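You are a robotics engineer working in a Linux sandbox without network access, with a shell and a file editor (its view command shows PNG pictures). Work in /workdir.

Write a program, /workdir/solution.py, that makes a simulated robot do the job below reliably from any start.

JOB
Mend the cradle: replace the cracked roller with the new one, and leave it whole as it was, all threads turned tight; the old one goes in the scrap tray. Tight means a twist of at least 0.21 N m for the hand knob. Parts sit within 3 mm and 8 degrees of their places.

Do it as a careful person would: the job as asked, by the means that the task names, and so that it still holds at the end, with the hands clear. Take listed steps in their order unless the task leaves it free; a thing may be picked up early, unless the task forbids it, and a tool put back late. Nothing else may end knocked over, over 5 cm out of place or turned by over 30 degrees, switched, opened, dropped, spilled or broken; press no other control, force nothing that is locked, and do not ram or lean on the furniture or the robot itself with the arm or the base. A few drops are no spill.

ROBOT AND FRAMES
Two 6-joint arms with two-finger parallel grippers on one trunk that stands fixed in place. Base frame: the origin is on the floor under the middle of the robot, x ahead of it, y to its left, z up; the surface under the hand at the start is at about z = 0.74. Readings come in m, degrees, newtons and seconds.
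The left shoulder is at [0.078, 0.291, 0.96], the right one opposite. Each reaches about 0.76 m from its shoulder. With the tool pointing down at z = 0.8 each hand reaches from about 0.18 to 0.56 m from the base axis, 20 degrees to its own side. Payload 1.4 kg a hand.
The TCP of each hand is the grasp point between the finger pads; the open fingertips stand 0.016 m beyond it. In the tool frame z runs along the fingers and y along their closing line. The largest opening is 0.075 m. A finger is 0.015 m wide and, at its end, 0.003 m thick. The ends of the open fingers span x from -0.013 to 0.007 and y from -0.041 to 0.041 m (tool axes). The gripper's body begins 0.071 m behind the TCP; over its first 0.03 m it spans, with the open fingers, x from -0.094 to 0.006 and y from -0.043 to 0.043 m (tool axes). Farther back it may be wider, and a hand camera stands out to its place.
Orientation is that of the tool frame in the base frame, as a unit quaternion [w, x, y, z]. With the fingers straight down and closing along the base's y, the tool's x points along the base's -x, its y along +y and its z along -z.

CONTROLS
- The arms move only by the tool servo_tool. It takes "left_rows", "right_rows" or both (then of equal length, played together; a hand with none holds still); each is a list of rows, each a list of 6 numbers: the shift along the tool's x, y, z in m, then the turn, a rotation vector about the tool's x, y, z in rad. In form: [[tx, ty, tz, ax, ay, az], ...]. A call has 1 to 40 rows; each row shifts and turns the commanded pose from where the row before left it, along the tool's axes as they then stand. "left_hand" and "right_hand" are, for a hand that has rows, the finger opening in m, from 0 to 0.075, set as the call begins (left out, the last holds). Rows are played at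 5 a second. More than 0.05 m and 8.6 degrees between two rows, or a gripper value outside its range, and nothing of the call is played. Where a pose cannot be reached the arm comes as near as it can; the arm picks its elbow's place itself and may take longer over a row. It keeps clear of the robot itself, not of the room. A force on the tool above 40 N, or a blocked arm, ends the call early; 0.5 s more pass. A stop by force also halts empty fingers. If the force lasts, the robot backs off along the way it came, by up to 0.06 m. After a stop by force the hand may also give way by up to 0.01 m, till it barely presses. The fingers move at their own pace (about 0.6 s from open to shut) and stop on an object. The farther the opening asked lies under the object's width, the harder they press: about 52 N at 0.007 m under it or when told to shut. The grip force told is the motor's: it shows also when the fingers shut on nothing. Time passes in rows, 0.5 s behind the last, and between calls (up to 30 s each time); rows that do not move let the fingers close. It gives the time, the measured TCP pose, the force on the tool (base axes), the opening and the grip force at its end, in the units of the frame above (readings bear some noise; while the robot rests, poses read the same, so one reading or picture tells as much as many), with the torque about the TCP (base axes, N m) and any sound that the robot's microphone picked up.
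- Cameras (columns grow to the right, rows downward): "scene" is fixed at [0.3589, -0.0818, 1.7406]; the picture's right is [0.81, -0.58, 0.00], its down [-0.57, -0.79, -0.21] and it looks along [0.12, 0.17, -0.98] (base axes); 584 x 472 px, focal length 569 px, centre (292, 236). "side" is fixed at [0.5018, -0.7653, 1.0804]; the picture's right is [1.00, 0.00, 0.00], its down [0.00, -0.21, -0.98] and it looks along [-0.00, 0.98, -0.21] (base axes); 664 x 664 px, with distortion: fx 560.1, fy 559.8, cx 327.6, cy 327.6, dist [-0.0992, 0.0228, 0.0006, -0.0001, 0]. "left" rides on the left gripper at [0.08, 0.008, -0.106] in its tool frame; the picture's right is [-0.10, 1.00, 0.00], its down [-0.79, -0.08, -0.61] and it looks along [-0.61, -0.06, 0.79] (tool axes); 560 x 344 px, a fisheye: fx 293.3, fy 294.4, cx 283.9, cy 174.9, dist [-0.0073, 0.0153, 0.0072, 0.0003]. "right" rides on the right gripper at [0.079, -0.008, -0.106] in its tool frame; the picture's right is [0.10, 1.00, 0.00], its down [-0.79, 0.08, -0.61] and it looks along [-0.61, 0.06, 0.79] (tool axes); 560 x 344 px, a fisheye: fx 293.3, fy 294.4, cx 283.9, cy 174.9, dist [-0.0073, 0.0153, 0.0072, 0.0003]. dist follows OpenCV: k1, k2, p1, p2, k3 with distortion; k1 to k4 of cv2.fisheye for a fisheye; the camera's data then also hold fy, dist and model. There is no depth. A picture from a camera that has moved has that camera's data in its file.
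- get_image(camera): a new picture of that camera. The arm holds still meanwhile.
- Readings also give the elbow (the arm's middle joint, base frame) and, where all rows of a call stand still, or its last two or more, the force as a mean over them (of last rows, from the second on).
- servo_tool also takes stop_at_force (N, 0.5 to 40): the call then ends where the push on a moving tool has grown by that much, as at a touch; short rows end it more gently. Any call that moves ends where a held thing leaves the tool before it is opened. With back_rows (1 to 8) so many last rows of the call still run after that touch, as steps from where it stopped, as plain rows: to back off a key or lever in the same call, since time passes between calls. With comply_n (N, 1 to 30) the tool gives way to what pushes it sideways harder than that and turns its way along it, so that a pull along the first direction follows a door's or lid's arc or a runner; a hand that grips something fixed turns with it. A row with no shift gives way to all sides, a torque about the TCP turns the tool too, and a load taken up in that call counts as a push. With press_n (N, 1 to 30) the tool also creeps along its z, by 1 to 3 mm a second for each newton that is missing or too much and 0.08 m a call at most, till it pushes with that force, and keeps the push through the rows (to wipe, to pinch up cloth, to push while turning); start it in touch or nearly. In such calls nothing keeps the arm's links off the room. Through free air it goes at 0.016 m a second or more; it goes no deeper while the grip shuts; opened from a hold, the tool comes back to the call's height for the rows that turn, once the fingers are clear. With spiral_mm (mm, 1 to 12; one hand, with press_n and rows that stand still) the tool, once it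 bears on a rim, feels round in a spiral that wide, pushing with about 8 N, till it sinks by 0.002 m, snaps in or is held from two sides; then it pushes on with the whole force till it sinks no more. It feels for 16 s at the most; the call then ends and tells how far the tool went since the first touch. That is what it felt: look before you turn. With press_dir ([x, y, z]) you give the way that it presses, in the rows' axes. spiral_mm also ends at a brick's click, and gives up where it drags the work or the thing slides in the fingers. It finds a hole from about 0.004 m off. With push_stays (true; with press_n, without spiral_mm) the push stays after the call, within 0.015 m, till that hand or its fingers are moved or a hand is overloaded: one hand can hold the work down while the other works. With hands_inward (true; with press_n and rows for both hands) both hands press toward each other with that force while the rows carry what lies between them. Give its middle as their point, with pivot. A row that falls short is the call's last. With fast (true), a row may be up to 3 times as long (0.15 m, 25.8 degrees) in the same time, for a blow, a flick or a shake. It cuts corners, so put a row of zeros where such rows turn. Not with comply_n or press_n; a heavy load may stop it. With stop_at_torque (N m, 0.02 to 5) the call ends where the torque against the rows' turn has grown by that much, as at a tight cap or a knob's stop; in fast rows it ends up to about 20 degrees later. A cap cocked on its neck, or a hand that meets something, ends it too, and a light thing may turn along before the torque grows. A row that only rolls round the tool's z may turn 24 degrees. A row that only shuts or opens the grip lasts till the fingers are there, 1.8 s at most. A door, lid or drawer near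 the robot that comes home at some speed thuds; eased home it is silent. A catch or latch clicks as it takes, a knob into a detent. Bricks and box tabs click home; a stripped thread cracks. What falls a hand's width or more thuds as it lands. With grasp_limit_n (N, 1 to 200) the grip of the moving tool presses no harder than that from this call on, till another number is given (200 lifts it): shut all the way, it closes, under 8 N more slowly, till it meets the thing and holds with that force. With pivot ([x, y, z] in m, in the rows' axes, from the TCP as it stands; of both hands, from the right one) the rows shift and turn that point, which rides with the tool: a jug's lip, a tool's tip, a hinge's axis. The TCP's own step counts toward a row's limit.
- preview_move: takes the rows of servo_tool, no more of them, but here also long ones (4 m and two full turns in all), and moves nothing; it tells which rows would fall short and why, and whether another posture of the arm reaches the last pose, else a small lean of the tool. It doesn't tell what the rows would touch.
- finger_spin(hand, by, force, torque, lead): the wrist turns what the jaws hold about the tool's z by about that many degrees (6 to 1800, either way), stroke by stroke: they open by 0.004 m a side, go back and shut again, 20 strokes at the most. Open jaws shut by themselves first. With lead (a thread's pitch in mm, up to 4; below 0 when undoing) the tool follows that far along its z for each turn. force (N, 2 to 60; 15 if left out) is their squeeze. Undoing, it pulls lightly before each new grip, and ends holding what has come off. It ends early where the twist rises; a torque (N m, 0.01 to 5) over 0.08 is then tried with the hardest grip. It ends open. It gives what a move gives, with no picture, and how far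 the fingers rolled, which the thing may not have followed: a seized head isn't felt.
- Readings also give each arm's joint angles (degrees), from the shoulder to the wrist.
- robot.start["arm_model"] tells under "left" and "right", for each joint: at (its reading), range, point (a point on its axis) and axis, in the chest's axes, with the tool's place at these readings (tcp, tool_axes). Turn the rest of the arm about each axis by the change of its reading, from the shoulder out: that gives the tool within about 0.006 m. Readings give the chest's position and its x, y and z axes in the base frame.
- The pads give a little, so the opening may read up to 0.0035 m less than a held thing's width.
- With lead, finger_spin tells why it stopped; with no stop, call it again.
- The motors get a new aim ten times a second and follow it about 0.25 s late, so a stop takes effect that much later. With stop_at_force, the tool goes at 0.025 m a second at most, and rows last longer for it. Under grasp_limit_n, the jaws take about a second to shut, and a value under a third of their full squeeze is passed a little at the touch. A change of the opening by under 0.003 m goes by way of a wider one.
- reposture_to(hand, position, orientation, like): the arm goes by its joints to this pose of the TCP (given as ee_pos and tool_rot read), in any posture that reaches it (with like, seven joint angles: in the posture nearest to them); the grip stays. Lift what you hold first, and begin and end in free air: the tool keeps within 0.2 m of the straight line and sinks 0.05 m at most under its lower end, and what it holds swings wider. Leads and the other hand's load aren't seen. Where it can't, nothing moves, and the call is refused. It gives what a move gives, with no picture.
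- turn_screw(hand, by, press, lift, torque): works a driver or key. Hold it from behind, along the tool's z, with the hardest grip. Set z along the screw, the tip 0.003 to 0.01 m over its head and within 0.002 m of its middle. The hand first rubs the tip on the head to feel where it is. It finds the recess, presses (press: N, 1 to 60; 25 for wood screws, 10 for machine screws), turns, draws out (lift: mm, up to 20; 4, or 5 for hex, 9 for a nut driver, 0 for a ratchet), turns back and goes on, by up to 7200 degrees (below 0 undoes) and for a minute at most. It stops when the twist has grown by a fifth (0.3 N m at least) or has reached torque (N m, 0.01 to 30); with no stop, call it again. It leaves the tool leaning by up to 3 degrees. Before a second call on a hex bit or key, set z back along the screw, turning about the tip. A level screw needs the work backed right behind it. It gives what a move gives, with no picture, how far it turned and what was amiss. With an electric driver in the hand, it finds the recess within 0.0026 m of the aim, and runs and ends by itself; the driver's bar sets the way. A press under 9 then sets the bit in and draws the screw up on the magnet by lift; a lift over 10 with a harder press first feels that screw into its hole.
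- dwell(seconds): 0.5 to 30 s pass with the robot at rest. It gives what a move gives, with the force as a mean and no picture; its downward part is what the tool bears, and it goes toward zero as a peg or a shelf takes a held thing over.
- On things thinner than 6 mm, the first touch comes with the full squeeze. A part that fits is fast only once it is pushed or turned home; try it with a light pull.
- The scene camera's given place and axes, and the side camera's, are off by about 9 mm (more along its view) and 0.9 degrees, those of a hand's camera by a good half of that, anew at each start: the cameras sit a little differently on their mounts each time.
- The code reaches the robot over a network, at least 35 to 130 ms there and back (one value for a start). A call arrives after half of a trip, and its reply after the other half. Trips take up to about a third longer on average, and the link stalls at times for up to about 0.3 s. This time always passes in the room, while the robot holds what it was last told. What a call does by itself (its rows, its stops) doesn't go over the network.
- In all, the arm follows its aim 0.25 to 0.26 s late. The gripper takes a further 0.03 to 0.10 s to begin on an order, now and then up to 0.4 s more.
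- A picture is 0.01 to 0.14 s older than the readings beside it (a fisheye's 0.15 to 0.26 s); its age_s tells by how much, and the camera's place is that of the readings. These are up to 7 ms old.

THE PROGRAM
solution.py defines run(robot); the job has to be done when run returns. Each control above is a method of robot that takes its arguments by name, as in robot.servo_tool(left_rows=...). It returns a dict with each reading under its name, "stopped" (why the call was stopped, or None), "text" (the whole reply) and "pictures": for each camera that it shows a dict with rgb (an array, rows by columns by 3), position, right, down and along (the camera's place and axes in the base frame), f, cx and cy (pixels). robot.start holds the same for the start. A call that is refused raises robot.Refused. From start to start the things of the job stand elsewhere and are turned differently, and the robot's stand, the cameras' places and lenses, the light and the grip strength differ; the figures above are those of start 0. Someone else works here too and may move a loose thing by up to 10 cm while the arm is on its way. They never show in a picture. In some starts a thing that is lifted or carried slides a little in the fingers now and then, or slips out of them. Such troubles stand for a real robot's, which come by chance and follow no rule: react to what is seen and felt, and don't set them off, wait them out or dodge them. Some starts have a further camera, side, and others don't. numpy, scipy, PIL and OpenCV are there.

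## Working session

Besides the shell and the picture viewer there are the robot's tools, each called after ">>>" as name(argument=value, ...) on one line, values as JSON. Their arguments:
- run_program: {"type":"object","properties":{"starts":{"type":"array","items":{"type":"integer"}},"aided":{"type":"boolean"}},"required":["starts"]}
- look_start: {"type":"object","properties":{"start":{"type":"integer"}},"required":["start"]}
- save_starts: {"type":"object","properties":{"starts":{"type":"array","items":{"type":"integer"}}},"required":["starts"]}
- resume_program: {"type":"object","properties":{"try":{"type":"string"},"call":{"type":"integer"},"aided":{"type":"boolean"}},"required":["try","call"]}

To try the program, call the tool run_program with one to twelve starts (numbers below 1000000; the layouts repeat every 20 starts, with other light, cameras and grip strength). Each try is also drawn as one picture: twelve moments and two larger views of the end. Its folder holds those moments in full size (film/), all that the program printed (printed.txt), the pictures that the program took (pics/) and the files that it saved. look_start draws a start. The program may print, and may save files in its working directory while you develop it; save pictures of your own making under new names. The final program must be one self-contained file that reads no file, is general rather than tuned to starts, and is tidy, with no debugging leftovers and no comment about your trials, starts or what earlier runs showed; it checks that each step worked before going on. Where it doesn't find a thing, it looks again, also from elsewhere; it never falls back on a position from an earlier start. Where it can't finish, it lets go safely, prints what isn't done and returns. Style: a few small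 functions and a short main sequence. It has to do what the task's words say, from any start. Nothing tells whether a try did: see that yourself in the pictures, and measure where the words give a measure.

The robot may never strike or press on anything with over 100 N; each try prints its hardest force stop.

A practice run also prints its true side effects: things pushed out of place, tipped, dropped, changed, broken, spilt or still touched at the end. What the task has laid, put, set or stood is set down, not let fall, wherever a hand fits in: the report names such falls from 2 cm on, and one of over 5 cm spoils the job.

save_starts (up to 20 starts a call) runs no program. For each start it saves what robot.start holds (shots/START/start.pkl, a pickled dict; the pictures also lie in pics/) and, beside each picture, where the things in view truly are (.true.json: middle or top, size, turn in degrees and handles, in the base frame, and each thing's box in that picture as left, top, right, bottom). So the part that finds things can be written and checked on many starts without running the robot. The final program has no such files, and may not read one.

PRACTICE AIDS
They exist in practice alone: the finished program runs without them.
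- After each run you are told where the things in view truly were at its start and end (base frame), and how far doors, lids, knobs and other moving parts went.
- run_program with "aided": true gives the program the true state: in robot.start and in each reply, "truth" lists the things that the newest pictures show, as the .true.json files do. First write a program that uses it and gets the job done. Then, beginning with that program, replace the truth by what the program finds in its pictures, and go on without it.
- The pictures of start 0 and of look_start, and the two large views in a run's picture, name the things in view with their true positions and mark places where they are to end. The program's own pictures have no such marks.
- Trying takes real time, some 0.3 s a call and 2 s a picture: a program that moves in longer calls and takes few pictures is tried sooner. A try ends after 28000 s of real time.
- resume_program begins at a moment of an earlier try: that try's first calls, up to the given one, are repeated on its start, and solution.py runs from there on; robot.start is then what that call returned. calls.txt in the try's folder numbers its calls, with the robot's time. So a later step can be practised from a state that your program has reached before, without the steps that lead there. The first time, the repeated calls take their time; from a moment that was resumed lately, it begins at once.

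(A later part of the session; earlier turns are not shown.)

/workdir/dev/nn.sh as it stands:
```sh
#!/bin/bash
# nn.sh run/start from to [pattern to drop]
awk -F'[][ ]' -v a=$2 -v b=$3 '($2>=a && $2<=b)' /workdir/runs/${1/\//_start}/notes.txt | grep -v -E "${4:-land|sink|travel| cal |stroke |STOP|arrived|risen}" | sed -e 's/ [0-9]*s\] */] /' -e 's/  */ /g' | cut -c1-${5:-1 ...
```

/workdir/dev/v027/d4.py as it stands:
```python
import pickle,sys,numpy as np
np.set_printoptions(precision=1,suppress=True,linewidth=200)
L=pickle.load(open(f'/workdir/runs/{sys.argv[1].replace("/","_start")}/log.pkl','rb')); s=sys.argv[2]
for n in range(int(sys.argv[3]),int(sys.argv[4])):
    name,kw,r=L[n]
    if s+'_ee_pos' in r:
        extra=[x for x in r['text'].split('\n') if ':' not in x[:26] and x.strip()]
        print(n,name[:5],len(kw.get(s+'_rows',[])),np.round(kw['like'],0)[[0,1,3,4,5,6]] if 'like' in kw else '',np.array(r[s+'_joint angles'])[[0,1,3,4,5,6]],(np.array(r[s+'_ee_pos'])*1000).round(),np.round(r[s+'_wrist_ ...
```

```bash
cd /workdir/dev && ./nn.sh 029/111 380 700 "XXXX" 220
```

```text
[381] stroke 0.0306 [ 0.13 0.96 -1.27 -0.33 -0.25 -0.86] true [ 0.2 -0.4 7. ] yaw 60 tilt 0
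[385] pull 0.3
[391] land [-0.42 -1.34 1. -0.21 0.11 -0.03] q3 43
[393] stroke 0.03 [-0.74 -0.95 0.1 -1.38 -0.34 -0.16] true [-0.2 -0.3 7. ] yaw -56 tilt 0
[401] pull 1.9
[408] land [-0.1 -0.6 -6.51 0.01 0.08 -0.04] q3 44
[409] land [ 3.6 1.47 10.56 0.63 -0.74 0.1 ] q3 41
[410] land [ 0.17 0.45 2.35 0.06 -0.24 -0.14] q3 42
[412] stroke 0.0295 [-0.29 -0.09 2.03 -0.22 0.02 -0.83] true [-1. -1.4 8. ] yaw 5 tilt 0
[418] pull 7.9
[421] pull 22.3
[424] pull 28.8
[426] hand hand knob 0.77 60 [ 2.38 0.1 1.54 -0.01 -0.17 0.02]
[426] plan put the hand knob aside 2.3
[427] travel right [863.7 0. 30. ] [ 574.93 -140.1 791.7 ]
[429] arrived [-1.67 -2.18 -7.26 -0.36 0.57 -0.25]
[432] land [ 1.44 -0.14 0.91 0.11 -0.01 -0.03] q3 96
[437] sink [5.81 5.03 4.47 0.5 0.31]
[440] laid hand knob dz -3.1 | truth-me [-8. -4.] yaw -63 foot 0.740 tilt 0
[443] look hand knob 0.83 71 [-1.65 0.23 0.36 0. 0. -0. ]
[443] STEP unscrew
[443] plan turn the hand knob 0.0
[443] strokes left 0 -125.0 55.0
[444] travel right [835.3 0. 29.96] [ 98.3 -516.56 1020. ]
[447] sync0 [-4.6 -3.9 0.6 0.47 0.69 -0.16]
[447] travel left [878.62 50. 30. ] [408.46 47.76 878.62]
[452] look cradle 0.76 347 [-4.56 -5.94 1.6 0.03 0.72 -0.67]
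[453] land [ 0.06 1.09 -1.62 0.04 0.21 0.38] q3 59
[455] look cradle 0.72 253 [ 0.88 0.52 0.24 0.03 -0.08 0.01]
[456] land [ 0.44 0.53 -0.44 -0.15 0.04 0.05] q3 63
[461] land [-0.19 0.37 -0.25 0.09 0.09 0.33] q3 82
[463] stroke 0.0284 [ 7.54 -1.52 -1.98 -0.1 -2.21 -1.72] true [-0.8 0. 1. ] yaw -2 tilt 0
[468] land [-2.5 1.11 -0.54 0.33 0.3 -0.16] q3 83
[470] stroke 0.0282 [ 7.77 -1.03 -2.63 0.18 -1.91 -1.81] true [-0.8 0. 1. ] yaw -3 tilt 0
[475] land [-1.09 0.89 -3.56 0.17 0.19 0.01] q3 83
[477] stroke 0.0285 [ 7.51 -1.62 -5.21 -0.1 -1.69 -1.55] true [-0.8 0. 2. ] yaw -2 tilt 0
[482] land [ 1.84 -1.33 1.94 -0.42 -0.18 0.12] q3 82
[484] TROUBLE the fingers are not on the hand knob
[484] STEP unscrew
[489] travel left [864.09 50. 29.99] [ 98.3 516.76 1020. ]
[492] find cradle 0.03 1.83 z 0 | truth-me [-3. -6.] yaw -0 foot 0.740 tilt 0
[492] find scrap tray 0.03 1.58 z 0 
[492] find new roller 0.03 1.79 z 24 | truth-me [-5. -4.] yaw 0 foot 0.739 tilt 3
[492] find hand knob 0.03 1.97 z 0 | truth-me [-4. -4.] yaw 26 foot 0.740 tilt 0
[492] plan turn the hand knob 0.0
[492] strokes left 0 -125.0 55.0
[493] travel left [881.38 50. 30. ] [405.9 46.2 881.38]
[497] look cradle 0.78 354 [-2.18 -3.22 1.16 0.17 0.55 -0.08]
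[497] on stud 0.62
[498] land [ 0.58 -0.32 0.76 0.23 -0.12 0.04] q3 58
[501] look cradle 0.75 264 [ 1.38 -0.12 0.11 -0.07 -0.12 0.04]
[501] on stud 0.67
[502] land [-1.66 0.75 -1.61 0.02 0.44 -0.08] q3 63
[507] land [ 2.06 -0.28 2.02 -0.39 -0.31 0.13] q3 82
[509] TROUBLE the fingers are not on the hand knob
[509] STEP unscrew
[514] travel left [864.22 50. 29.88] [ 98.3 516.76 1020. ]
[517] find cradle 0.03 1.83 z 0 | truth-me [-3. -6.] yaw -0 foot 0.740 tilt 0
[517] find scrap tray 0.03 1.57 z 0 
[517] find new roller 0.03 1.80 z 24 | truth-me [-5. -4.] yaw 0 foot 0.739 tilt 3
[517] find hand knob 0.03 1.98 z 0 | truth-me [-4. -4.] yaw -64 foot 0.740 tilt 0
[517] plan turn the hand knob 0.0
[517] strokes left 0 -125.0 55.0
[518] travel left [881.38 50. 30. ] [405.93 46.17 881.38]
[522] look cradle 0.77 354 [-1.34 -3.39 1.49 0.16 0.37 -0.12]
[522] on stud 0.53
[523] land [-1.59 1.18 -1.31 0.3 0.21 -0.14] q3 59
[526] look cradle 0.75 257 [ 0.69 -0.32 -0.07 -0.13 0.14 0.01]
[526] on stud 0.72
[527] land [-0.04 0.57 0.5 0.09 -0.04 0. ] q3 63
[532] land [ 1.49 -1.88 1.14 -0.2 -0.13 0. ] q3 81
[534] TROUBLE the fingers are not on the hand knob
[534] STEP unscrew
[539] travel left [864.98 50. 30. ] [ 98.3 516.76 1020. ]
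[542] find cradle 0.03 1.83 z 0 | truth-me [-3. -6.] yaw -0 foot 0.740 tilt 0
[542] find scrap tray 0.03 1.57 z 0 
[542] find new roller 0.03 1.79 z 24 | truth-me [-5. -4.] yaw 0 foot 0.739 tilt 3
[542] find hand knob 0.03 1.97 z 0 | truth-me [-4. -4.] yaw 25 foot 0.740 tilt 0
[542] plan turn the hand knob 0.0
[542] strokes left 0 -125.0 55.0
[543] travel left [881.37 50. 30. ] [405.9 46.15 881.37]
[547] look cradle 0.76 351 [-1.65 -3.56 1.44 0.2 0.43 -0.07]
[547] on stud 0.57
[548] land [-1.05 0.54 -1.96 0.31 0.21 -0.05] q3 59
[550] look cradle 0.78 259 [ 1.25 -0.16 -0.14 -0.13 0.07 -0.03]
[550] on stud 0.65
[551] land [-1.14 0.16 0.44 -0.03 0.13 -0.03] q3 63
[556] land [0.18 1.61 0. 0.01 0.1 0.08] q3 82
[558] stroke 0.0282 [ 7.31 -1.3 -1.71 -0.55 -1.63 -1.55] true [0.2 0.3 2. ] yaw -2 tilt 0
[563] land [ 2.94 -1.05 2.47 -0.51 -0.47 0.14] q3 81
[564] land [-0.11 -1.17 0.84 -0.1 -0.27 -0.22] q3 82
[566] stroke 0.0288 [ 7.7 0.01 -2.89 0.44 -1.68 -1.52] true [0.2 0.3 3. ] yaw -2 tilt 0
[571] land [ 1.11 0.55 -1.82 -0.05 0.04 0.19] q3 82
[573] stroke 0.0284 [ 6.53 -1.5 -3.93 0.14 -1.45 -1.2 ] true [0.2 0.3 4. ] yaw -2 tilt 0
[578] land [-0.48 -1.09 0.02 -0.06 -0.17 -0.12] q3 82
[580] stroke 0.0285 [ 8.36 1.29 -1.61 -0.15 -1.36 -1.56] true [0.2 0.3 4. ] yaw -2 tilt 0
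[585] land [ 0.35 0.58 0.73 -0.07 0.16 0.17] q3 81
[586] STOP stopped in row 2 (left hand): the held thing left the tool; the commanded pose is now the measured one
[587] short [ 0.21 1.68 0.83 -0.81 0.83 0.43]
[587] TROUBLE the left arm stopped in row 2 (left hand): the held thing left the tool; the commanded pose is now the measured one
[587] STEP unscrew
[592] travel left [867.33 50. 30. ] [ 98.3 516.76 1020. ]
[595] find cradle 0.03 1.84 z 0 | truth-me [-3. -6.] yaw -0 foot 0.740 tilt 0
[595] find scrap tray 0.03 1.56 z 0 
[595] find new roller 0.03 1.79 z 24 | truth-me [-5. -4.] yaw 0 foot 0.739 tilt 3
[595] find hand knob 0.03 1.98 z 0 | truth-me [-4. -4.] yaw -65 foot 0.740 tilt 0
[595] plan turn the hand knob 0.0
[595] strokes left 0 -125.0 55.0
[596] travel left [883.88 50. 30. ] [406.08 45.92 883.88]
[601] look cradle 0.82 358 [-1.35 -3.41 1.33 0.14 0.5 -0.08]
[601] on stud 0.68
[602] land [-1.69 1.33 -2.57 0.39 0.24 0.06] q3 59
[604] look cradle 0.78 257 [ 0.73 -0.06 0.1 -0.08 0. -0.06]
[604] on stud 0.68
[605] land [-0.65 0.88 0.04 0.32 0.18 -0.09] q3 62
[611] land [ 0.1 0.36 -0.25 -0.02 0.24 0.16] q3 81
[613] stroke 0.0282 [ 7.54 -1.12 -2.08 -0.03 -1.78 -1.6 ] true [0.2 0.3 5. ] yaw -2 tilt 0
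[619] land [ 2.03 -1.93 1.56 -0.44 -0.43 -0.13] q3 81
[621] TROUBLE the fingers are not on the hand knob
[626] travel left [869.46 50. 30. ] [ 98.3 516.76 1020. ]
```

```bash
cd /workdir/dev && cat arm.py moves.py
```

```text
# ------------------------------------------------------------------ moving a soft arm

BACKLASH = np.radians([0.22, 0.11, 0.06, 0.14, 0.15, 0.08])  # how far a moving joint trails its own reading
OPEN = 0.075


class Trouble(Exception):
    """A step did not go as it should."""


class Blocked(Trouble):
    """A hand did not get to where it should."""


class Arm:
    """An arm whose joints trail their command and read a few degrees off. `told` is the arm as it reads and
    `true` the arm as its camera shows it to be; `aim` is the commanded posture and `q` the one that is read."""

    def __init__(self, robot, side):
        self.robot, self.side = robot, side
        self.told, self.true = Chain(robot.start, side), Chain(robot.start, side)
        self.read(robot.start)
        self.aim, self.offset, self.unladen = self.q, np.zeros(6), np.zeros(6)
        self.opening, self.parked = OPEN, False
        self.mount = inverse(View(robot.start["pictures"][side]).pose) @ self.reading

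    def read(self, reply):
        w, x, y, z = reply[self.side + "_tool_rot"]
        self.reading = pose(reply[self.side + "_ee_pos"], Rotation.from_quat([x, y, z, w]).as_rotvec())
        q = np.radians(reply[self.side + "_joint angles"])[JOINTS]
        self.q = q + self.told.step(self.reading, q, damping=0.25)
        self.width, self.twist = reply[self.side + "_gripper_width"], reply[self.side + "_wrist_torque"][2]

    @property
    def lead(self):
        """How far each joint's command has to be ahead to move it; the shoulder's grows with its load."""
        reach = np.linalg.norm((apply(self.reading, [-0.04, 0, -0.13]) - self.told.points[0])[:2])
        return np.radians([0.4, 0.4 + 2.9 * reach, 1.1, 1.3, 1.05, 1.0])

    @property
    def slack(self):
        return np.clip(self.aim - self.offset - self.q, -self.lead, self.lead)

    @property
    def posture(self):
        return self.q - BACKLASH * self.slack / self.lead

    @property
    def pose(self):
        return self.true.forward(self.posture)

    def rows(self, before, after, pace):
        """Tool steps from one posture to another, slow enough for the shoulder and the elbow not to swing."""
        for count in range(1 + int(abs(after - before)[:3].max() / np.radians(4.5)), 400):
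            poses = self.told.forward(np.linspace(before, after, count + 1))
            steps = inverse(poses[:-1]) @ poses[1:]
            rows = np.c_[steps[:, :3, 3], rotvec(steps)]
            if (np.linalg.norm(rows.reshape(-1, 2, 3), axis=2) < [0.04, np.radians(pace)]).all():
                return rows.round(7).tolist()

    def play(self, aims, opening=None, pace=8.0, **options):
        """Command these postures in turn, at up to pace degrees a row."""
        aims = np.clip(aims, *(self.told.limits + [[-0.055], [0.055]]))
        rows = [row for before, aim in zip([self.aim, *aims], aims) for row in self.rows(before, aim, pace)]
        if opening is not None:
            self.opening = options[self.side + "_hand"] = opening
        if pace > 8.5:
            options["fast"] = True
        self.aim, self.parked = aims[-1], False
        for first in range(0, len(rows), 40):
            reply = self.robot.servo_tool(**{self.side + "_rows": rows[first:first + 40]}, **options)
            self.read(reply)
            if reply["stopped"] or "out of reach" in reply["text"]:
                self.hold()
                say("   short", np.degrees(aims[-1] - self.q))  #D
                if reply["stopped"] or abs(aims[-1] - self.q).max() > np.radians(8):
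                    raise Trouble(f"the {self.side} arm {reply['stopped'] or 'fell short'}")
                return

    def still(self):
        """Wait till the arm swings no more."""
        for _ in range(10):
            before = self.reading
            self.read(self.robot.dwell(seconds=0.5))
            if np.linalg.norm(self.reading - before) < 0.002:
                return

    def command(self, aim):
        """Command a posture outright: rows only step on from the last command, which the robot changes when it
        stops or keeps clear of itself."""
        self.aim = np.clip(aim, *self.told.limits)
        T = self.told.forward(self.aim)
        with suppress(self.robot.Refused):
            self.read(self.robot.reposture_to(hand=self.side, position=T[:3, 3].tolist(),
                                              orientation=np.roll(Rotation.from_matrix(T[:3, :3]).as_quat(), 1).tolist(),
                                              like=np.degrees(np.insert(self.aim, 2, 0)).tolist()))

    def hold(self):
        self.command(self.q + self.offset)

    def follow(self, postures, **options):
        """Go through these postures with each joint's command ahead by its friction."""
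        lead, slack, aims = self.lead, self.slack, [self.aim] * ("opening" in options)
        for index, (before, after) in enumerate(zip([self.posture, *postures], postures)):
            slack = np.clip(slack + 30 * (after - before), -lead, lead)
            aims += [posture + self.offset + slack * (1 + BACKLASH / lead) for posture in (before, after)[index > 0:]]
        self.play(aims, **options)

    def postures(self, poses, near=None):
        """The postures for a path of tool poses, each next to the one before."""
        return list(accumulate(poses, lambda q, T: self.true.solve(T, q, beyond=0.03)[0],
                               initial=self.q if near is None else near))[1:]

    def line(self, T, step=0.012):
        """The postures on a straight line to the tool pose T."""
        start = self.pose
        way, turn = T[:3, 3] - start[:3, 3], rotvec(inverse(start) @ T)
        count = int(max(np.linalg.norm(way) / step, np.linalg.norm(turn) / 0.1)) + 1
        return self.postures([shift(*way * s) @ start @ pose(turn=turn * s) for s in np.arange(1, count + 1) / count])

    def nudge(self, q, way, turns=(0, 0, 0)):
        """The change of the posture q that shifts the TCP a little way while joints 1, 3 and 6 turn as given."""
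        rates, change = self.true.linearise(np.eye(4), q)[1][:, :3], np.zeros(6)
        change[[0, 2, 5]] = np.radians(turns)
        rest = rates[[1, 3, 4]]
        change[[1, 3, 4]] = np.linalg.solve(rest @ rest.T + 2e-4 * np.eye(3), rest @ (way - change @ rates))
        return change

    def land(self, T, within=0.002, lever=0.02, tries=4):
        """Come down to the tool pose T in free air, till points a lever away from the TCP are near enough. The
        joints always come in the same way, so what friction then leaves over is the same each time, and is learnt."""
        lift = 0.006 * unit(UP - T[2, 1] * T[:3, 1] * (self.opening > 0))    # open fingers keep to their planes
        via = self.line(shift(*lift) @ T)
        goal = self.postures([T], via[-1])[0]
        run_up, offsets, miss = self.nudge(goal, -lift, (0.4, 0.4, 1.0)), (self.offset, self.unladen), np.inf
        for count in range(1, tries + 5):
            self.follow([*via[:-1], *(goal - run_up * rest for rest in (1, 1, 0.5, 0.15, 0, 0))])
            self.offset = np.clip(self.offset + 0.6 * self.true.step(T, self.posture, damping=0.02), -0.07, 0.07)
            if self.opening:
                self.unladen = self.offset
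            short, rates = self.true.linearise(T, self.posture)
            via, before, miss = [], miss, np.linalg.norm(short * [1, 1, 0.5, lever / 2, lever / 2, lever])
            say("      land", err(self.pose, T), "q3 %.0f" % np.degrees(self.q[2]))  #D
            if miss < within or count >= tries and max(miss, -short[2]) < 0.007:
                return
            if miss > max(0.01, 1.3 * before) or (offsets[0] - self.offset) @ rates[:, 2] > 0.017:
                break
        self.offset, self.unladen = offsets
        raise Blocked(f"something is in the way of the {self.side} hand")

    def settle(self, depth):
        """Go on down, by depth at most, till something bears the hand."""
        heights = [np.inf, self.pose[2, 3]]
        while len(heights) < 4 + depth / 0.005:
            step = self.nudge(self.q, -0.0025 * UP)
            self.play([self.aim + step, self.aim + 2 * step])
            heights.append(self.pose[2, 3])
            if heights[-3] - heights[-1] < 0.003:
                break
        say("      sink", -np.diff(heights[1:]) * 1000)  #D

    def feel_for_hole(self):
        """Press straight down and feel round in a spiral till what the fingers hold sinks in."""
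        self.read(self.robot.servo_tool(**{self.side + "_rows": [[0] * 6] * 3}, press_n=6, spiral_mm=4,
                                        press_dir=(-self.pose[2, :3]).tolist()))
        say("      spiral", REC.last["stopped"], [x for x in REC.last["text"].split("\n") if ":" not in x[:26] or "spiral" in x or "touch" in x])  #D
        self.hold()

    def rise(self, height, step=0.006):
        self.follow(self.line(shift(z=height) @ self.pose, step))

    def pull(self, least=0.0):
        """Whether what the fingers hold follows a light pull, from no lower than a height, and goes on following.
        If it does not, the pull is eased."""
        self.still()
        start = shift(z=max(least - self.pose[2, 3], 0)) @ self.pose
        for height, enough in ((0.008, 0.0028), (0.015, 0.0055), (0.026, 0.012)):
            self.follow(self.line(shift(z=height) @ start, 0.004))
            self.still()
            say("   pull %.1f" % ((self.pose[2, 3] - start[2, 3]) * 1000))  #D
            if self.pose[2, 3] < start[2, 3] + enough:
                self.follow(self.line(start, 0.004))
                return False
        return True

    def grip(self, opening):
        self.play([self.aim] * 2, opening)

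    def release(self, opening):
        """Stop pushing on, or bearing, what the fingers hold, and open them."""
        slack, self.offset = self.slack, self.unladen
        self.play([self.q + self.offset + 0.5 * slack])
        self.grip(opening)

# ------------------------------------------------------------------ getting about

def ladder(arm, q, top):
    """The postures straight above q, up to a height."""
    T = arm.true.forward(q)
    return [q] + arm.postures([shift(z=z) @ T for z in np.arange(top - T[2, 3], 0.003, -0.025)[::-1]], q)


def bowed(arm, start, end, inward):
    """The postures from one to another, with the tool drawn in towards the shoulder on the way."""
    across = np.linspace(start, end, 9)
    tools, bow = arm.true.forward(across), inward * np.sin(np.linspace(0, np.pi, 9))[:, None]
    tools[:, :2, 3] -= unit(tools[:, :2, 3] - arm.true.points[0, :2]) * bow
    return arm.true.solve(tools, across, beyond=0.03)[0][::2] if inward else across[::8]


def travel(bench, arm, T, chain=None, **options):
    """Bring the tool to the pose T: up, across as low as is safe, and down."""
    for other in bench.arms:
        if other is not arm and not chain:
            park(bench, other)
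    before = arm.reading  #D
    arm.command(arm.aim)
    say("      sync0", err(arm.reading, before)) if abs(err(arm.reading, before)).max() > 2 else 0  #D
    goal, margin, ways = (chain or arm.true).solve(T)[0], 0.03 if bench.hands else 0.06, []
    hull = np.vstack([hand_hull(OPEN)] + [corners(placed(load.at, load.parts)) for load in bench.held(arm)])
    for level in np.arange(min(arm.pose[2, 3], T[2, 3]), 1.08, 0.012):
        up, down = ladder(arm, arm.q, level), ladder(arm, goal, level)
        for inward in (0, 0.05, 0.1, 0.15, 0.2):
            across = bowed(arm, up[-1], down[-1], inward)
            q = ndimage.zoom(across, (25 / len(across), 1), order=1)
            gap = min(bench.clearance(arm, q, hull).min(), apply(arm.true.forward(q), hull)[..., 2].min() - TABLE, margin)
            ways.append((level + inward / 4 + 2000 * (margin - gap) ** 2, [*up[1:], *across, *down[::-1], *[goal] * 3]))
            ways[-1] += (level, inward, gap)  #D
        if min(way[0] for way in ways) < level + 0.012:
            break
    say("   travel", arm.side, np.array(min(ways, key=lambda way: way[0])[2:]) * 1000, T[:3, 3] * 1000)  #D
    arm.follow(min(ways, key=lambda way: way[0])[1], **options)
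    before = arm.reading  #D
    arm.command(arm.aim)
    say("      sync", err(arm.reading, before)) if abs(err(arm.reading, before)).max() > 2 else 0  #D
    say("      arrived", err(arm.pose, T)) if bench.held(arm) else 0  #D


def park(bench, arm):
    """Fold an arm to its side, out of the other's way and out of the scene camera's view."""
    if not arm.parked:
        shoulder = arm.told.points[0]
        T = shift(*shoulder[:2], 1.02) @ yawed(80 * np.sign(shoulder[1])) @ shift(0.22) @ pointing(0)
        travel(bench, arm, T, arm.told)
        arm.parked = True


def viewpoint(bench, arm, point, back, extra=0, yaw=0, lean=0):
    """A tool pose from which the hand's camera sees a point, tilted no more than the reach asks for."""
    target = shift(*point)
    tools = np.array([target @ pointing(arm.true.azimuth(target), tilt + extra, lean) @ yawed(yaw * share) @ shift(z=-back)
                      for share in (1, 0.6, 0.3) for tilt in [*range(0, 60, 3), *range(-3, -40, -3)]])
    tools[:, 2, 3] = tools[:, 2, 3].clip(TABLE + 0.15)
    q, ok = arm.true.solve(tools)
    ok &= bench.clearance(arm, q, hand_hull(OPEN)) > 0.04
    return tools[np.argmax(ok)] if ok.any() else None


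def calibrate(bench, arm):
    """Learn how the arm really stands, from up to six pictures of the cradle; tells whether the arm is of use."""
    arm.true, cradle, shots = Chain(bench.robot.start, arm.side), bench.cradle.at, []
    for x, *way in ((0, 0.13, 5, 0, 0), (0, 0.1, 0, 0, -15), (0.06, 0.11, 0, 45, 0), (-0.05, 0.08, 10, 70, 0),
                    (0, 0.1, 25, 0, 15), (-0.05, 0.09, 10, -70, 0), (0.05, 0.14, 15, -40, 10), (0, 0.16, 15, 35, -10)):
        T = viewpoint(bench, arm, apply(cradle, [x, 0, DECK]), *way)
        if T is not None and len(shots) < 6:
            travel(bench, arm, T)
            shots.append((hand_picture(arm), arm.posture))
    if len(shots) < 4:
        return False
    arm.mount = find_mount(arm, [shot for shot, _ in shots])
    model, sightings, worst = bench.model(bench.cradle), [], np.inf
    for shot, q in shots:
        view, expected = hand_view(arm, shot, arm.true.forward(q)), cradle
        if not sightings:
            expected = spot(view, model, heading(cradle[:, 0]) + np.arange(-12, 13, 4), around(cradle, 0.08))[0][1]
        found = fit(view, expected, model, (0.02, 0.02, 0.02, 5, 5, 5), span=45)
        say("   cal %.2f" % found.share(), err(found.pose, cradle))  #D
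        globals()["shot"](view, found)  #D
        if found.share() > 0.55:
            sightings.append((q, cradle @ inverse(found.pose) @ arm.true.forward(q)))
            worst = fit_joints(arm, sightings)
    if worst > 6 and len(sightings) > 4:
        worst = fit_joints(arm, min(combinations(sightings, len(sightings) - 1), key=lambda some: fit_joints(arm, some)))
    say("calib", arm.side, len(sightings), round(worst, 1), np.degrees(arm.true.rest - arm.told.rest), arm.true.base[:3, 3] * 1000)  #D
    if len(sightings) < 4 or worst > 12:
        arm.true = Chain(bench.robot.start, arm.side)
        raise Trouble(f"the {arm.side} hand's pictures of the cradle do not agree")
    return True


def all_round(bench, near):
    """Places on the table round each hand, as (arm, pose), nearest to a pose first."""
    return sorted(((arm, shift(*arm.true.points[0, :2], TABLE) @ yawed(angle) @ shift(reach))
                   for arm in bench.hands or bench.arms for reach in (0.4, 0.6) for angle in (0, -35, 35, -70, 70)),
                  key=lambda place: np.linalg.norm((place[1] - near)[:2, 3]))


def outlook(bench, arm, place):
    """The view of a place on the table from an empty hand high over it; None if the hand cannot get there."""
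    T = viewpoint(bench, arm, apply(shift(*place[:2, 3], TABLE) @ yawed(arm.true.azimuth(place)), [-0.05, 0, 0]), 0.2)
    if T is not None:
        travel(bench, arm, T, opening=OPEN)
        view = hand_view(arm, hand_picture(arm), arm.pose)
        view.hiding += bench.leaflet + [bench.trunk] + bench.solids(bench.lost)
        return view


def seek(bench, thing):
    """Look for a lost thing with the hands' cameras: over where it was last, then all round."""
    last = shift(0.45) if thing.at is None else thing.at
    for arm, place in [(arm, last) for arm in bench.nearest(last)] + all_round(bench, last):
        if thing in bench.lost and (view := outlook(bench, arm, place)):
            bench.find(view, thing, 0.4)


def inspect(bench, thing):
    """Look from close by at a thing that has fallen onto the cradle, where it may lie aslant."""
    for arm in bench.nearest(thing.at):
        T = viewpoint(bench, arm, thing.at[:3, 3], 0.08)
        if T is not None:
            travel(bench, arm, T, opening=OPEN)
            with suppress(Trouble):
                return bench.look(arm, thing, span=45)
    bench.lost.append(thing)
    seek(bench, thing)


# ------------------------------------------------------------------ taking, laying and fitting things

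def reach_for(bench, arm, thing, grasp):
    """Bring the open fingers round a thing, looking at it on the way."""
    bench.need(thing)
    travel(bench, arm, thing.pose @ grasp @ shift(z=-0.06), opening=thing.opening)
    bench.look(arm, thing, span=45)
    arm.land(thing.pose @ grasp @ shift(z=-0.028), within=0.004)
    bench.look(arm, thing)
    arm.land(thing.pose @ grasp, tries=3)


def take(bench, arm, thing, grasp):
    say("take", thing.name, arm.side, grasp[:3, 3] * 1000, "tool z", (thing.pose @ grasp)[:3, 2], versus(bench, thing))  #D
    reach_for(bench, arm, thing, grasp)
    grasp = grasp @ shift(*(inverse(thing.pose @ grasp) @ arm.pose)[:3, 3] * [1, 0, 1])
    arm.grip(0)
    say("   width", arm.width, versus(bench, thing))  #D
    check_grip(arm, thing)
    thing.at, thing.holder = inverse(grasp), arm
    thing.fallen &= thing in bench.knobs
    lifted = shift(z=0.035) @ arm.pose
    arm.rise(0.035, step=0.005)
    say("   risen", err(arm.pose, lifted))  #D
    arm.land(lifted, within=0.004, lever=0.1, tries=3)
    bench.look(arm)
    say("   lifted", versus(bench, thing))  #D


def let_go(arm, thing):
    arm.release(thing.opening)
    arm.follow(arm.line(arm.pose @ shift(z=-0.035)))


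def best_turn(bench, thing, goals):
    """The goal, turned in a way that makes no difference to the thing, that suits the hand that holds it best."""
    goals = goals[:, None] @ thing.turns
    return best_of(strain(bench, thing.holder, goals @ inverse(thing.at), thing.opening), f"put the {thing.name} there")


def set_down(bench, thing, *places):
    """Lower a held thing onto a place right under it or, if it comes to rest too high there, onto the next. Let go,
    and see that it stays."""
    arm = thing.holder
    for place in places:
        arm.land(shift(z=0.012) @ place @ inverse(thing.at), within=0.004, tries=2)
        arm.settle(0.03)
        check_grip(arm, thing)
        height = thing.pose[2, 3] - place[2, 3]
        if height < 0.003:
            break
    if height > 0.025:
        raise Trouble(f"something is in the way under the {thing.name}")
    thing.at, thing.holder = upright(thing.pose, place[2, 3]), None
    let_go(arm, thing)
    say("   laid", thing.name, "dz %.1f" % (height * 1000), versus(bench, thing))  #D
    bench.look(arm, thing, span=24)


def lay(bench, thing, place):
    travel(bench, thing.holder, shift(z=0.03) @ place @ inverse(thing.at))
    thing.holder.still()
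    set_down(bench, thing, place)


def lay_aside(bench, thing, *later):
    """Lay a held thing on the free place that suits its hand best, in this grasp and in the later ones."""
    places, costs = free_places(bench, thing)
    places = places[:, None] @ thing.turns[::3]
    costs = costs[:, None] + sum(strain(bench, thing.holder, places @ grasp, thing.opening) for grasp in (inverse(thing.at), *later))
    lay(bench, thing, places[best_of(costs, f"put the {thing.name} aside")])


def clear_away(bench, thing):
    """Lift a thing off the cradle, if that is where it lies, and lay it on the table."""
    if not thing.on_table:
        hand, grasp, _ = best_of(aside_costs(bench, thing)[0], f"put the {thing.name} aside")
        take(bench, bench.hands[hand], thing, thing.grasps[grasp])
        lay_aside(bench, thing)


def bring_near(bench, thing, ways):
    """Move a thing to a free place at which it can be had in one of these ways: (cost, arm, grasp)."""
    hand, grasp = best_of(pick_costs(bench, thing, thing.pose, bench.hands), f"reach the {thing.name}")
    take(bench, bench.hands[hand], thing, thing.grasps[grasp])
    places, costs = free_places(bench, thing)
    costs = costs + np.min([cost + strain(bench, arm, places @ grasp, thing.opening) for cost, arm, grasp in ways], axis=0)
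    best = np.argsort(costs)[:300]
    places = places[best, None] @ thing.turns[::3]
    costs = costs[best, None] + strain(bench, thing.holder, places @ inverse(thing.at), thing.opening)
    lay(bench, thing, places[best_of(costs, f"bring the {thing.name} nearer")])


def fetch(bench, thing, goals):
    """Take a thing so that the same hand can bring it to one of the goals."""
    costs = carry_costs(bench, thing, goals)
    if not np.isfinite(costs).any():
        bring_near(bench, thing, ways_to(bench, thing, goals))
        costs = carry_costs(bench, thing, goals)
    hand, grasp = best_of(costs, f"carry the {thing.name} to its place")
    take(bench, bench.hands[hand], thing, thing.grasps[grasp])


def hover(bench, thing, turn, farther):
    """Bring a held thing, by sight, to just short of going into its seat. How far it is from the camera is the least
    sure, so it is aimed a little farther or nearer."""
    arm, (clear, mouth), lever = thing.holder, thing.heights, np.linalg.norm(thing.feet[0])

    def over_seat(height):
        tool = bench.seat(thing) @ turn @ inverse(thing.at)
        return shift(*height * UP + farther * np.cross(tool[:3, 1], UP)) @ tool

    travel(bench, arm, over_seat(clear + 0.02))
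    for height, within, span in ((clear + 0.008, 0.003, 30), (clear, 0.002, 15), (mouth, 0.001, 15)):
        bench.look(arm, bench.cradle, span)
        arm.land(over_seat(height), within, lever, tries=6)
    say("   above", err(thing.pose, bench.seat(thing) @ turn), "true", in_cradle(bench, thing))  #D


def sinks_in(bench, thing, turn):
    """Lower a thing that hovers over its seat, feeling for the way in if need be; tells whether it went in."""
    arm = thing.holder
    for feel in (False, True):
        if feel:
            arm.feel_for_hole()
        arm.settle(0.03)
        bench.look(arm, bench.cradle)
        heights = (apply(thing.pose, thing.feet) - apply(bench.seat(thing) @ turn, thing.feet))[:, 2]
        say("   down", heights * 1000, "true", in_cradle(bench, thing))  #D
        if heights.max() < 0.008:
            return True
    return False


def insert(bench, thing, turn):
    """Fit a held roller or frame into its seat in the cradle."""
    for farther in thing.aims:
        with suppress(Blocked):
            hover(bench, thing, turn, farther)
            if sinks_in(bench, thing, turn):
                return
        thing.holder.rise(0.025)
    raise Trouble(f"the {thing.name} does not go into its place")
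```

```bash
cd /workdir/dev && cat things.py plans.py; grep -n "def check_grip" -A8 *.py | head -30; python d4.py 029/111 left 455 486
```

```text
# ------------------------------------------------------------------ the things

TABLE = 0.74
AXLE, RIM, DECK, STUD = 0.0425, 0.052, 0.058, 0.071    # heights in the cradle: rollers, body, frame, studs
SLOTS, STUDS, TABS = (-0.056, 0.0, 0.056), (-0.102, 0.102), (-0.074, 0.074)
PITCH, THREAD = 0.00125, 0.007                          # of the studs; the length that a knob runs on
ROLLS = (0, -15, 15, -30, 30, -42, 42, -54, 54)        # of the hand about a roller's axis
SPOOL, FINGERS = Spool(), (Finger(1), Finger(-1))
PALM = Prism([rectangle(0.06, 0.06) - [0.052, 0]], -0.2, -0.06)
LOBES = Prism([circle(0.0144 + 0.0014 * np.cos(np.arange(36) * np.pi / 3), 36)], 0.0053, 0.0158, spacing=0.0015)
HUB = Prism([circle(0.0078, 24)], 0, 0.0053)
KNOB = [Part(LOBES, np.eye(4), "dark", (0, 0, 0, 0, 0, 20)), Part(HUB, np.eye(4), "dark")]
PLATE = Prism([rectangle(0.114, 0.08), rectangle(0.0858, 0.0613)[::-1], *(circle(0.0046)[::-1] + [x, 0] for x in STUDS)],
              0, 0.006, whole_top=True)
WINDOW = Prism([rectangle(0.0858, 0.0613)[::-1]], 0, 0.006, whole_top=True, foot=False)
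TAB = Prism([rectangle(0.018, 0.012)], -0.004, 0.004)
WALLS = Prism([rectangle(0.112, 0.0798), rectangle(0.092, 0.0605)[::-1]], 0, RIM, whole_top=True, foot=False)
PIN = Prism([circle(0.004, 8)], RIM, STUD)
TRAY = Prism([rectangle(0.055, 0.095)], 0.012, 0.035)
CARD = Prism([rectangle(0.24, 0.15) + [0, 0.15]], -0.15, 0)
SLAB = Prism([rectangle(0.16, 0.42)], -0.06, 0, spacing=0.01)
BODY = [Part(Prism([rectangle(0.17, 0.431)], 0.785, 0.9), np.eye(4))] + [     # what the robot keeps its hands out of
    Part(Prism([rectangle(0.065, 0.065)], 0.9, 1.0), shift(0.078, y)) for y in (-0.291, 0.291)]


@dataclass(eq=False)
class Thing:
    """A thing, and its pose `at` in the frame of its holder: the cradle, an arm or (None) the room."""
    name: str
    parts: list
    height: float               # of its origin, when it lies on the table
    doubt: tuple                # how far from its expected pose a hand's camera may find it
    grasps: np.ndarray = None   # tool poses in its frame, and how awkward each is
    awkward: object = 0.0
    opening: float = OPEN       # of the fingers round it, and on it
    width: tuple = None
    turns: np.ndarray = None    # the turns that leave it the same
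    feet: tuple = None          # the points that go into the cradle, and their heights over their seats
    heights: tuple = None       # when it is clear of the cradle, and just short of going in
    aims: tuple = None          # how much farther from the hand's camera it is aimed at its seat, try by try
    guesses: list = ()          # other poses to try where it does not fit a picture
    at: np.ndarray = None
    holder: object = None
    fallen: bool = False        # since it was last seen to stand right

    @property
    def on_table(self):
        return self.pose[2, 3] < TABLE + self.height + 0.012

    @property
    def pose(self):
        return self.at if self.holder is None else self.holder.pose @ self.at

    def lose(self):
        self.at, self.holder, self.fallen = self.pose, None, True


def fingers(width, paint=None):
    return [Part(finger, shift(y=finger.side * width / 2), paint, solid=not paint) for finger in FINGERS]


def pinch(height, towards, tilt):
    """The tool pose whose pads meet at this height over the origin."""
    return shift(z=height) @ pointing(towards, tilt) @ shift(0.001, 0, -0.008)


def knob_grasps(headings, tilts):
    return np.array([pinch(0.0135, towards, tilt) for tilt in tilts for towards in headings])


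def rolled(degrees):
    return pose(turn=(0, np.radians(degrees), 0))


def roller(name, paint):
    ways = np.array(list(product(ROLLS, (0, -0.012, 0.012, -0.025, 0.025), (-90, 90), (0, -18, -9, 15, 25, 35, 44, 49, 54))))
    grasps = [shift(y=y) @ rolled(roll) @ pinch(0.003 if abs(roll) > 30 else -0.002, towards, tilt)
              for roll, y, towards, tilt in ways]
    turns = [yawed(end) @ rolled(roll) for end in (0, 180) for roll in range(-90, 91, 6)]
    return Thing(name, [Part(SPOOL, np.eye(4), paint, (0.0003, 0.001, 0, 0, 0, 0.2))], SPOOL.end,
                 (0.012, 0.012, 0.006, 6, 0, 6), np.array(grasps), (ways[:, 0] / 40) ** 2 + (ways[:, 1] / 0.02) ** 2,
                 0.046, (0.022, 0.043), np.array(turns), ((0, -0.07, 0), (0, 0.07, 0)), (0.04, 0.019),
                 (-0.001, -0.0025, 0.0005, -0.001), [pose((0, 0, z), (np.radians(pitch), 0, 0)) for z in (0, -0.012, 0.012) for pitch in range(-26, 27, 13)])


def keeper_frame():
    grasps = [shift(y=y) @ pinch(0.0225, towards, tilt) for y in TABS for towards in (0, 180) for tilt in range(0, 41, 8)]
    parts = [Part(PLATE, np.eye(4), "any")] + [Part(TAB, pose((0, y, 0.018), (np.pi / 2, 0, 0)), "any") for y in TABS]
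    return Thing("keeper frame", parts, 0, (0.006, 0.006, 0.002, 0.5, 0.5, 3), np.array(grasps), 0, 0.022,
                 (0.004, 0.011), np.eye(4)[None], [(x, 0, 0) for x in STUDS], (0.029, 0.025),
                 (0, -0.001, 0.0015, -0.003), [shift(*xy) for xy in circle(0.009, 8)])


def leanings():
    """The poses over the table in which a frame may have come to rest on other things."""
    turns = [pose(turn=(*axis, 0)) for tilt in (17, 28) for axis in circle(np.radians(tilt), 8)]
    return [np.eye(4), shift(z=0.058), *(shift(z=0.07) @ pose(turn=(*axis, 0)) for axis in circle(0.17, 4)),
            *(shift(z=-corners([Part(PLATE, turn)])[:, 2].min()) @ turn for turn in turns)]


def hand_knob():
    headings, tilts = range(0, 360, 15), np.arange(-35, 46, 5)
    return Thing("hand knob", KNOB, 0, (0.01, 0.01, 0.001, 0, 0, 0), knob_grasps(headings, tilts),
                 np.repeat(tilts < 0, len(headings)), 0.058, (0.024, 0.034), np.array([yawed(angle) for angle in range(0, 360, 10)]),
                 ((0.01, 0, 0), (-0.01, 0, 0)), (0.021, 0.018), (-0.0013, -0.003, -0.0013, -0.005, 0.0007, -0.003))


def scrap_tray():
    grasps = [shift(y=y) @ pinch(0.027, towards, tilt) for y in (-0.091, 0.091) for towards in (0, 180) for tilt in (0, 15)]
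    return Thing("scrap tray", [Part(TRAY, np.eye(4), "red", solid=False)], 0, (0.015, 0.015, 0.002, 0.5, 0.5, 6), np.array(grasps), 0, 0.035)


def hand_hull(width):
    """Points on the edges of the hand, its camera and the wrist, in the tool's frame."""
    lines = [[(0.01, 0, -0.11), (0.098, 0, -0.118), (0.098, 0, -0.095), (0.07, 0, -0.095)]]
    for side in (1, -1):
        inner, outer = side * width / 2, side * max(width / 2 + 0.032, 0.055)
        lines += [[(-0.065, inner, -0.056), (-0.007, inner, 0.016), (0.006, inner + side * 0.003, 0.016),
                   (0.008, inner + side * 0.006, -0.014), (0.01, inner + side * 0.032, -0.056), (0.01, outer, -0.1),
                   (0.035, side * 0.035, -0.12), (0.035, side * 0.035, -0.25)],
                  [(0.01, outer, -0.056), (-0.094, outer, -0.056), (-0.094, 0, -0.056), (-0.094, outer, -0.1),
                   (-0.06, side * 0.04, -0.25)],
                  [(0.098, side * 0.02, -0.095), (0.07, side * 0.02, -0.095)]]
    return np.vstack([p for line in lines for p in (line, along_edges(np.array(line), 0.025)[0])])


def distance(parts, points):
    """How far each set of points stays from the boxes of the parts."""
    gap = np.full(points.shape[:-2], np.inf)
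    for part in parts:
        local = apply(inverse(part.at), points)
        gap = np.minimum(gap, np.maximum(part.shape.box[0] - local, local - part.shape.box[1]).max(-1).min(-1))
    return gap


def corners(parts):
    """Points along the underside of these parts."""
    rims = [(part, np.array(list(product(*part.shape.box.T)))[[0, 2, 6, 4, 0]]) for part in parts]
    return np.vstack([apply(part.at, points) for part, rim in rims for points in (rim, along_edges(rim, 0.03)[0])])

# ------------------------------------------------------------------ planning

def strain(bench, arm, tools, opening):
    """How awkward each tool pose is; infinite where it is out of reach or the hand would hit something."""
    cost = np.full(tools.shape[:-2], np.inf)
    tilt = np.degrees(np.arccos(np.clip(-tools[..., 2, 2], -1, 1)))
    near = (tilt < 66) & (np.linalg.norm(tools[..., :3, 3] - 0.17 * tools[..., :3, 2] - arm.true.points[0], axis=-1) < 0.62)
    if near.any():
        q, ok = arm.true.solve(tools[near])
        near[near], hull = ok, hand_hull(opening)
        points, tips = apply(tools[near], hull), np.linalg.norm(hull, axis=1) < 0.045
        gap = np.minimum(bench.clearance(arm, q[ok], hull[~tips]), points[..., 2].min(-1) - TABLE + 0.012)
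        for thing in bench.held(None):
            parts = placed(thing.at, thing.parts)
            gap = np.where(under(parts, tools[near][:, :3, 3]), gap, np.minimum(gap, distance(parts, points[:, tips])))
        q = np.degrees(q[ok])
        margin = np.minimum(q - np.degrees(arm.true.limits[0]), np.degrees(arm.true.limits[1]) - q).min(-1)
        cost[near] = (tilt[near] / 30 + (np.maximum(0, 58 - q[:, 2]) / 16) ** 2 + (np.maximum(0, 12 - margin) / 6) ** 2
                      + (np.maximum(0, 0.02 - gap) / 0.01) ** 2 + np.where(gap < 0.003, np.inf, 0))
    return cost


def pick_costs(bench, thing, place, hands):
    """The strain of each of a thing's grasps at a place, for each of the hands."""
    return np.array([strain(bench, arm, place @ thing.grasps, thing.opening) + thing.awkward for arm in hands])


def put_costs(bench, thing, goals, hands):
    """The least strain with which each of a thing's grasps, in each of the hands, brings it to one of the goals."""
    alike = len(ROLLS) if thing.parts[0].shape is SPOOL else 1
    grasps = thing.turns[::2] @ thing.grasps[:len(thing.grasps) // alike, None]
    return np.tile([np.min([strain(bench, arm, goal @ grasps, thing.opening).min(1) for goal in goals], axis=0)
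                    for arm in hands], alike)


def carry_costs(bench, thing, goals):
    return pick_costs(bench, thing, thing.pose, bench.hands) + put_costs(bench, thing, goals, bench.hands)


def ways_to(bench, thing, goals):
    """The best ways to hold a thing at one of the goals: (cost, arm, grasp)."""
    costs = put_costs(bench, thing, goals, bench.hands)
    best = np.unravel_index(np.argsort(costs + thing.awkward, axis=None)[:20], costs.shape)
    return [(costs[hand, grasp], bench.hands[hand], thing.grasps[grasp]) for hand, grasp in zip(*best)]


def free_places(bench, thing):
    """Poses in which a thing would lie on the bare table with room around it, nearest to the cradle first."""
    blocked = ~bench.bare | bench.kept & (thing is not bench.frame) | grown(under(bench.solids(but=[thing])), 0.01)
    for part in bench.leaflet:
        blocked |= grown(under([replace(part, at=upright(part.at, 0))]), 0.01)
    room = ndimage.distance_transform_edt(~blocked) * CELL
    centres = GRID[::5, ::5][room[::5, ::5] > thing.parts[0].shape.box[1, :2].min()] + (TABLE + thing.height) * UP
    centres = centres[np.min([np.linalg.norm(centres - arm.true.points[0], axis=1) for arm in bench.hands], axis=0) < 0.76]
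    centres = centres[np.argsort(np.linalg.norm(centres - bench.cradle.at[:3, 3], axis=1))[:500]]
    headings = {LOBES: [0], SPOOL: range(0, 180, 30), PLATE: range(0, 360, 15)}[thing.parts[0].shape]
    places = np.array([shift(*centre) for centre in centres]).reshape(-1, 1, 4, 4) @ [yawed(h) for h in headings]
    gaps = room[cells(apply(places, corners(thing.parts)))].min(-1)
    places, gaps = places[gaps > 0.004], gaps[gaps > 0.004]
    costs = (np.maximum(0, 0.035 - gaps) / 0.018) ** 2 + np.linalg.norm(places[:, :3, 3] - thing.pose[:3, 3], axis=1) / 0.2
    return places, costs + bench.unseen[cells(places[:, :3, 3])]


def best_of(costs, what):
    if not np.isfinite(costs).any():
        raise Trouble(f"no hand can {what}")
    say("   plan", what, "%.1f" % costs.min())  #D
    return np.unravel_index(np.argmin(costs), costs.shape)


def aside_costs(bench, thing):
    """For each hand, grasp and free place, what it takes to lay a thing there; and those places."""
    picks, (places, costs) = pick_costs(bench, thing, thing.pose, bench.hands), free_places(bench, thing)
    ways = np.full((*picks.shape, len(places)), np.inf)
    for hand, grasp in zip(*np.unravel_index(np.argsort(picks, axis=None)[:48], picks.shape)):
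        worth = picks[hand, grasp] + costs < ways.min(initial=np.inf)
        ways[hand, grasp, worth] = picks[hand, grasp] + costs[worth] + strain(
            bench, bench.hands[hand], places[worth] @ thing.grasps[grasp], thing.opening)
    return ways, places


@dataclass
class Strokes:
    """How a hand turns a knob: tilted so, between two headings."""
    arm: Arm
    tilt: float
    low: float
    high: float

    @property
    def step(self):
        """Degrees a row: the more the hand is tilted, the farther the arm has to swing."""
        return np.interp(self.tilt, [0, 25, 45], [17, 8, 6])


def plan_strokes(bench, knob):
    axis, headings, tilts = shift(*bench.seat(knob)[:3, 3]), np.arange(-180, 181, 5), range(0, 46, 5)
    tools = axis @ knob_grasps(headings, tilts).reshape(len(tilts), -1, 4, 4)
    costs, spans = np.array([strain(bench, arm, tools, knob.opening) for arm in bench.hands]), {180: 0, 120: 1, 60: 3.5}
    worst = [ndimage.maximum_filter1d(costs, span // 5 + 1, mode="constant", cval=np.inf) + extra for span, extra in spans.items()]
    span, hand, tilt, middle = best_of(np.array(worst), "turn the hand knob")
    half = list(spans)[span] / 2
    say("   strokes", bench.hands[hand].side, tilts[tilt], headings[middle] - half, headings[middle] + half)  #D
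    return Strokes(bench.hands[hand], tilts[tilt], headings[middle] - half, headings[middle] + half)

eye.py:68:def check_grip(arm, thing):
eye.py-69-    if not thing.width[0] < arm.width < thing.width[1]:
eye.py-70-        raise Trouble(f"the fingers are not on the {thing.name}")
eye.py-71-
eye.py-72-
eye.py-73-def track(view, arm, load):
eye.py-74-    """Correct the pose of a thing in the fingers, where it may have slid or swivelled. Of a knob, only a shift
eye.py-75-    across the line of sight shows clearly, and nothing against a dark ground."""
eye.py-76-    check_grip(arm, load)
456 servo 8  [36.7 52.7 62.9 67.  89.7  1.9] [397.  46. 830.] [ 0. -1.  2.]  left joints allow a turn about the tool's z of: [120.0, -120.0]
457 servo 2  [36.7 52.7 62.9 66.9 89.7  1.9] [397.  46. 830.] [1. 1. 2.]  left joints allow a turn about the tool's z of: [120.0, -120.0]
458 servo 8  [ 42.7  41.1  81.1  60.3  90.4 -80.6] [395.  51. 840.] [ 4. -2. -1.]  left joints allow a turn about the tool's z of: [30.0, -210.0]
459 dwell 0  [ 42.7  41.1  81.1  60.   90.4 -82.1] [397.  50. 840.] [ 4. -2.  0.]  
460 dwell 0  [ 42.7  41.1  81.1  60.   90.4 -82.1] [397.  50. 840.] [ 3. -3. -0.]  
461 servo 7  [ 42.6  42.   82.2  57.9  90.2 -81.3] [397.  50. 828.] [1. 0. 2.]  left joints allow a turn about the tool's z of: [30.0, -210.0]
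462 servo 2  [ 42.6  42.1  82.2  55.9  90.6 -81.3] [404.  45. 828.] [ 1. -0.  4.]  left joints allow a turn about the tool's z of: [30.0, -210.0]
463 servo 16  [31.  41.5 82.7 55.8 90.9 85.5] [406.  44. 828.] [ 4. -2. -1.]  left joints allow a turn about the tool's z of: [210.0, -20.0]
464 servo 2  [31.  41.5 83.  55.8 89.8 87. ] [404.  42. 829.] [ 3. -2. -1.]  left joints allow a turn about the tool's z of: [210.0, -20.0]
465 servo 17  [ 42.8  40.8  81.5  59.9  90.3 -81.3] [395.  50. 840.] [ 3. -2.  0.]  left joints allow a turn about the tool's z of: [30.0, -210.0]
466 dwell 0  [ 42.8  40.8  81.5  59.9  90.3 -82.4] [396.  49. 840.] [ 3. -2. -0.]  
467 dwell 0  [ 42.8  40.8  81.5  59.9  90.3 -82.4] [396.  49. 840.] [ 2. -2. -0.]  
468 servo 7  [ 42.7  41.7  82.7  58.1  90.2 -81.6] [395.  51. 829.] [1. 0. 0.]  left joints allow a turn about the tool's z of: [30.0, -210.0]
469 servo 2  [ 42.8  41.7  82.7  55.6  90.6 -81.6] [403.  45. 828.] [ 1. -1.  3.]  left joints allow a turn about the tool's z of: [30.0, -210.0]
470 servo 16  [31.  41.9 82.  56.4 91.  85.4] [406.  45. 828.] [ 4. -2. -2.]  left joints allow a turn about the tool's z of: [210.0, -20.0]
471 servo 2  [30.9 41.7 82.8 56.3 90.2 87. ] [403.  44. 828.] [ 3. -2. -1.]  left joints allow a turn about the tool's z of: [210.0, -20.0]
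472 servo 17  [ 42.7  41.1  80.8  60.2  89.9 -81.4] [396.  48. 840.] [ 4. -3. -1.]  left joints allow a turn about the tool's z of: [30.0, -210.0]
473 dwell 0  [ 42.7  41.   81.   59.9  89.9 -82.1] [397.  48. 840.] [ 4. -3. -0.]  
474 dwell 0  [ 42.7  41.   81.   59.9  89.9 -82.1] [397.  48. 840.] [ 3. -3. -1.]  
475 servo 7  [ 42.6  42.   82.7  57.6  90.2 -81.6] [396.  51. 826.] [ 0. -0.  1.]  left joints allow a turn about the tool's z of: [30.0, -210.0]
476 servo 2  [ 42.6  42.   82.7  55.3  90.6 -81.5] [404.  45. 826.] [ 2. -1.  3.]  left joints allow a turn about the tool's z of: [30.0, -210.0]
477 servo 16  [30.9 42.1 82.2 56.2 90.6 85.6] [406.  44. 826.] [ 4. -2. -3.]  left joints allow a turn about the tool's z of: [210.0, -20.0]
478 servo 2  [30.9 41.8 82.3 56.2 89.8 87.2] [405.  42. 829.] [ 3. -2. -1.]  left joints allow a turn about the tool's z of: [210.0, -20.0]
479 servo 17  [ 42.6  41.2  80.1  60.9  90.3 -80.5] [398.  50. 843.] [ 3. -3. -1.]  left joints allow a turn about the tool's z of: [30.0, -210.0]
480 dwell 0  [ 42.6  41.   80.6  60.4  90.3 -82.4] [399.  49. 842.] [ 4. -4. -1.]  
481 dwell 0  [ 42.6  41.   80.6  60.4  90.3 -82.4] [399.  49. 843.] [ 4. -3. -1.]  
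482 servo 7  [ 42.5  41.7  81.7  58.2  90.  -81.6] [399.  48. 832.] [1. 1. 2.]  left joints allow a turn about the tool's z of: [30.0, -210.0]
483 servo 2  [ 42.9  41.8  81.7  58.1  90.4 -81.1] [398.  47. 832.] [ 0. -1.  3.]  left joints allow a turn about the tool's z of: [30.0, -210.0]
484 servo 15  [31.1 41.6 82.1 58.4 89.8 85.3] [397.  45. 832.] [ 3. -2.  2.]  left joints allow a turn about the tool's z of: [210.0, -20.0]
485 repos 0 [31. 41. 82. 59. 90. 85.] [31.2 41.6 82.1 58.5 89.9 86. ] [397.  44. 832.] [-1.  0. -1.]  
```

```bash
cd /workdir/dev && ls /workdir/runs/029_start111 /workdir/runs/029_start111/film; cat d4.py
```

```text
/workdir/runs/029_start111:
calls.txt
film
film.png
fits.pkl
log.pkl
notes.txt
pics
printed.txt
solution.py

/workdir/runs/029_start111/film:
00_0s.png
01_43s.png
02_97s.png
03_146s.png
04_208s.png
05_287s.png
06_438s.png
07_608s.png
08_789s.png
09_909s.png
10_1058s.png
11_1172s.png
import pickle,sys,numpy as np
np.set_printoptions(precision=1,suppress=True,linewidth=200)
L=pickle.load(open(f'/workdir/runs/{sys.argv[1].replace("/","_start")}/log.pkl','rb')); s=sys.argv[2]
for n in range(int(sys.argv[3]),int(sys.argv[4])):
    name,kw,r=L[n]
    if s+'_ee_pos' in r:
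        extra=[x for x in r['text'].split('\n') if ':' not in x[:26] and x.strip()]
        print(n,name[:5],len(kw.get(s+'_rows',[])),np.round(kw['like'],0)[[0,1,3,4,5,6]] if 'like' in kw else '',np.array(r[s+'_joint angles'])[[0,1,3,4,5,6]],(np.array(r[s+'_ee_pos'])*1000).round(),np.round(r[s+'_wrist_force']),r['stopped'] or '',' '.join(extra)[:130])
```

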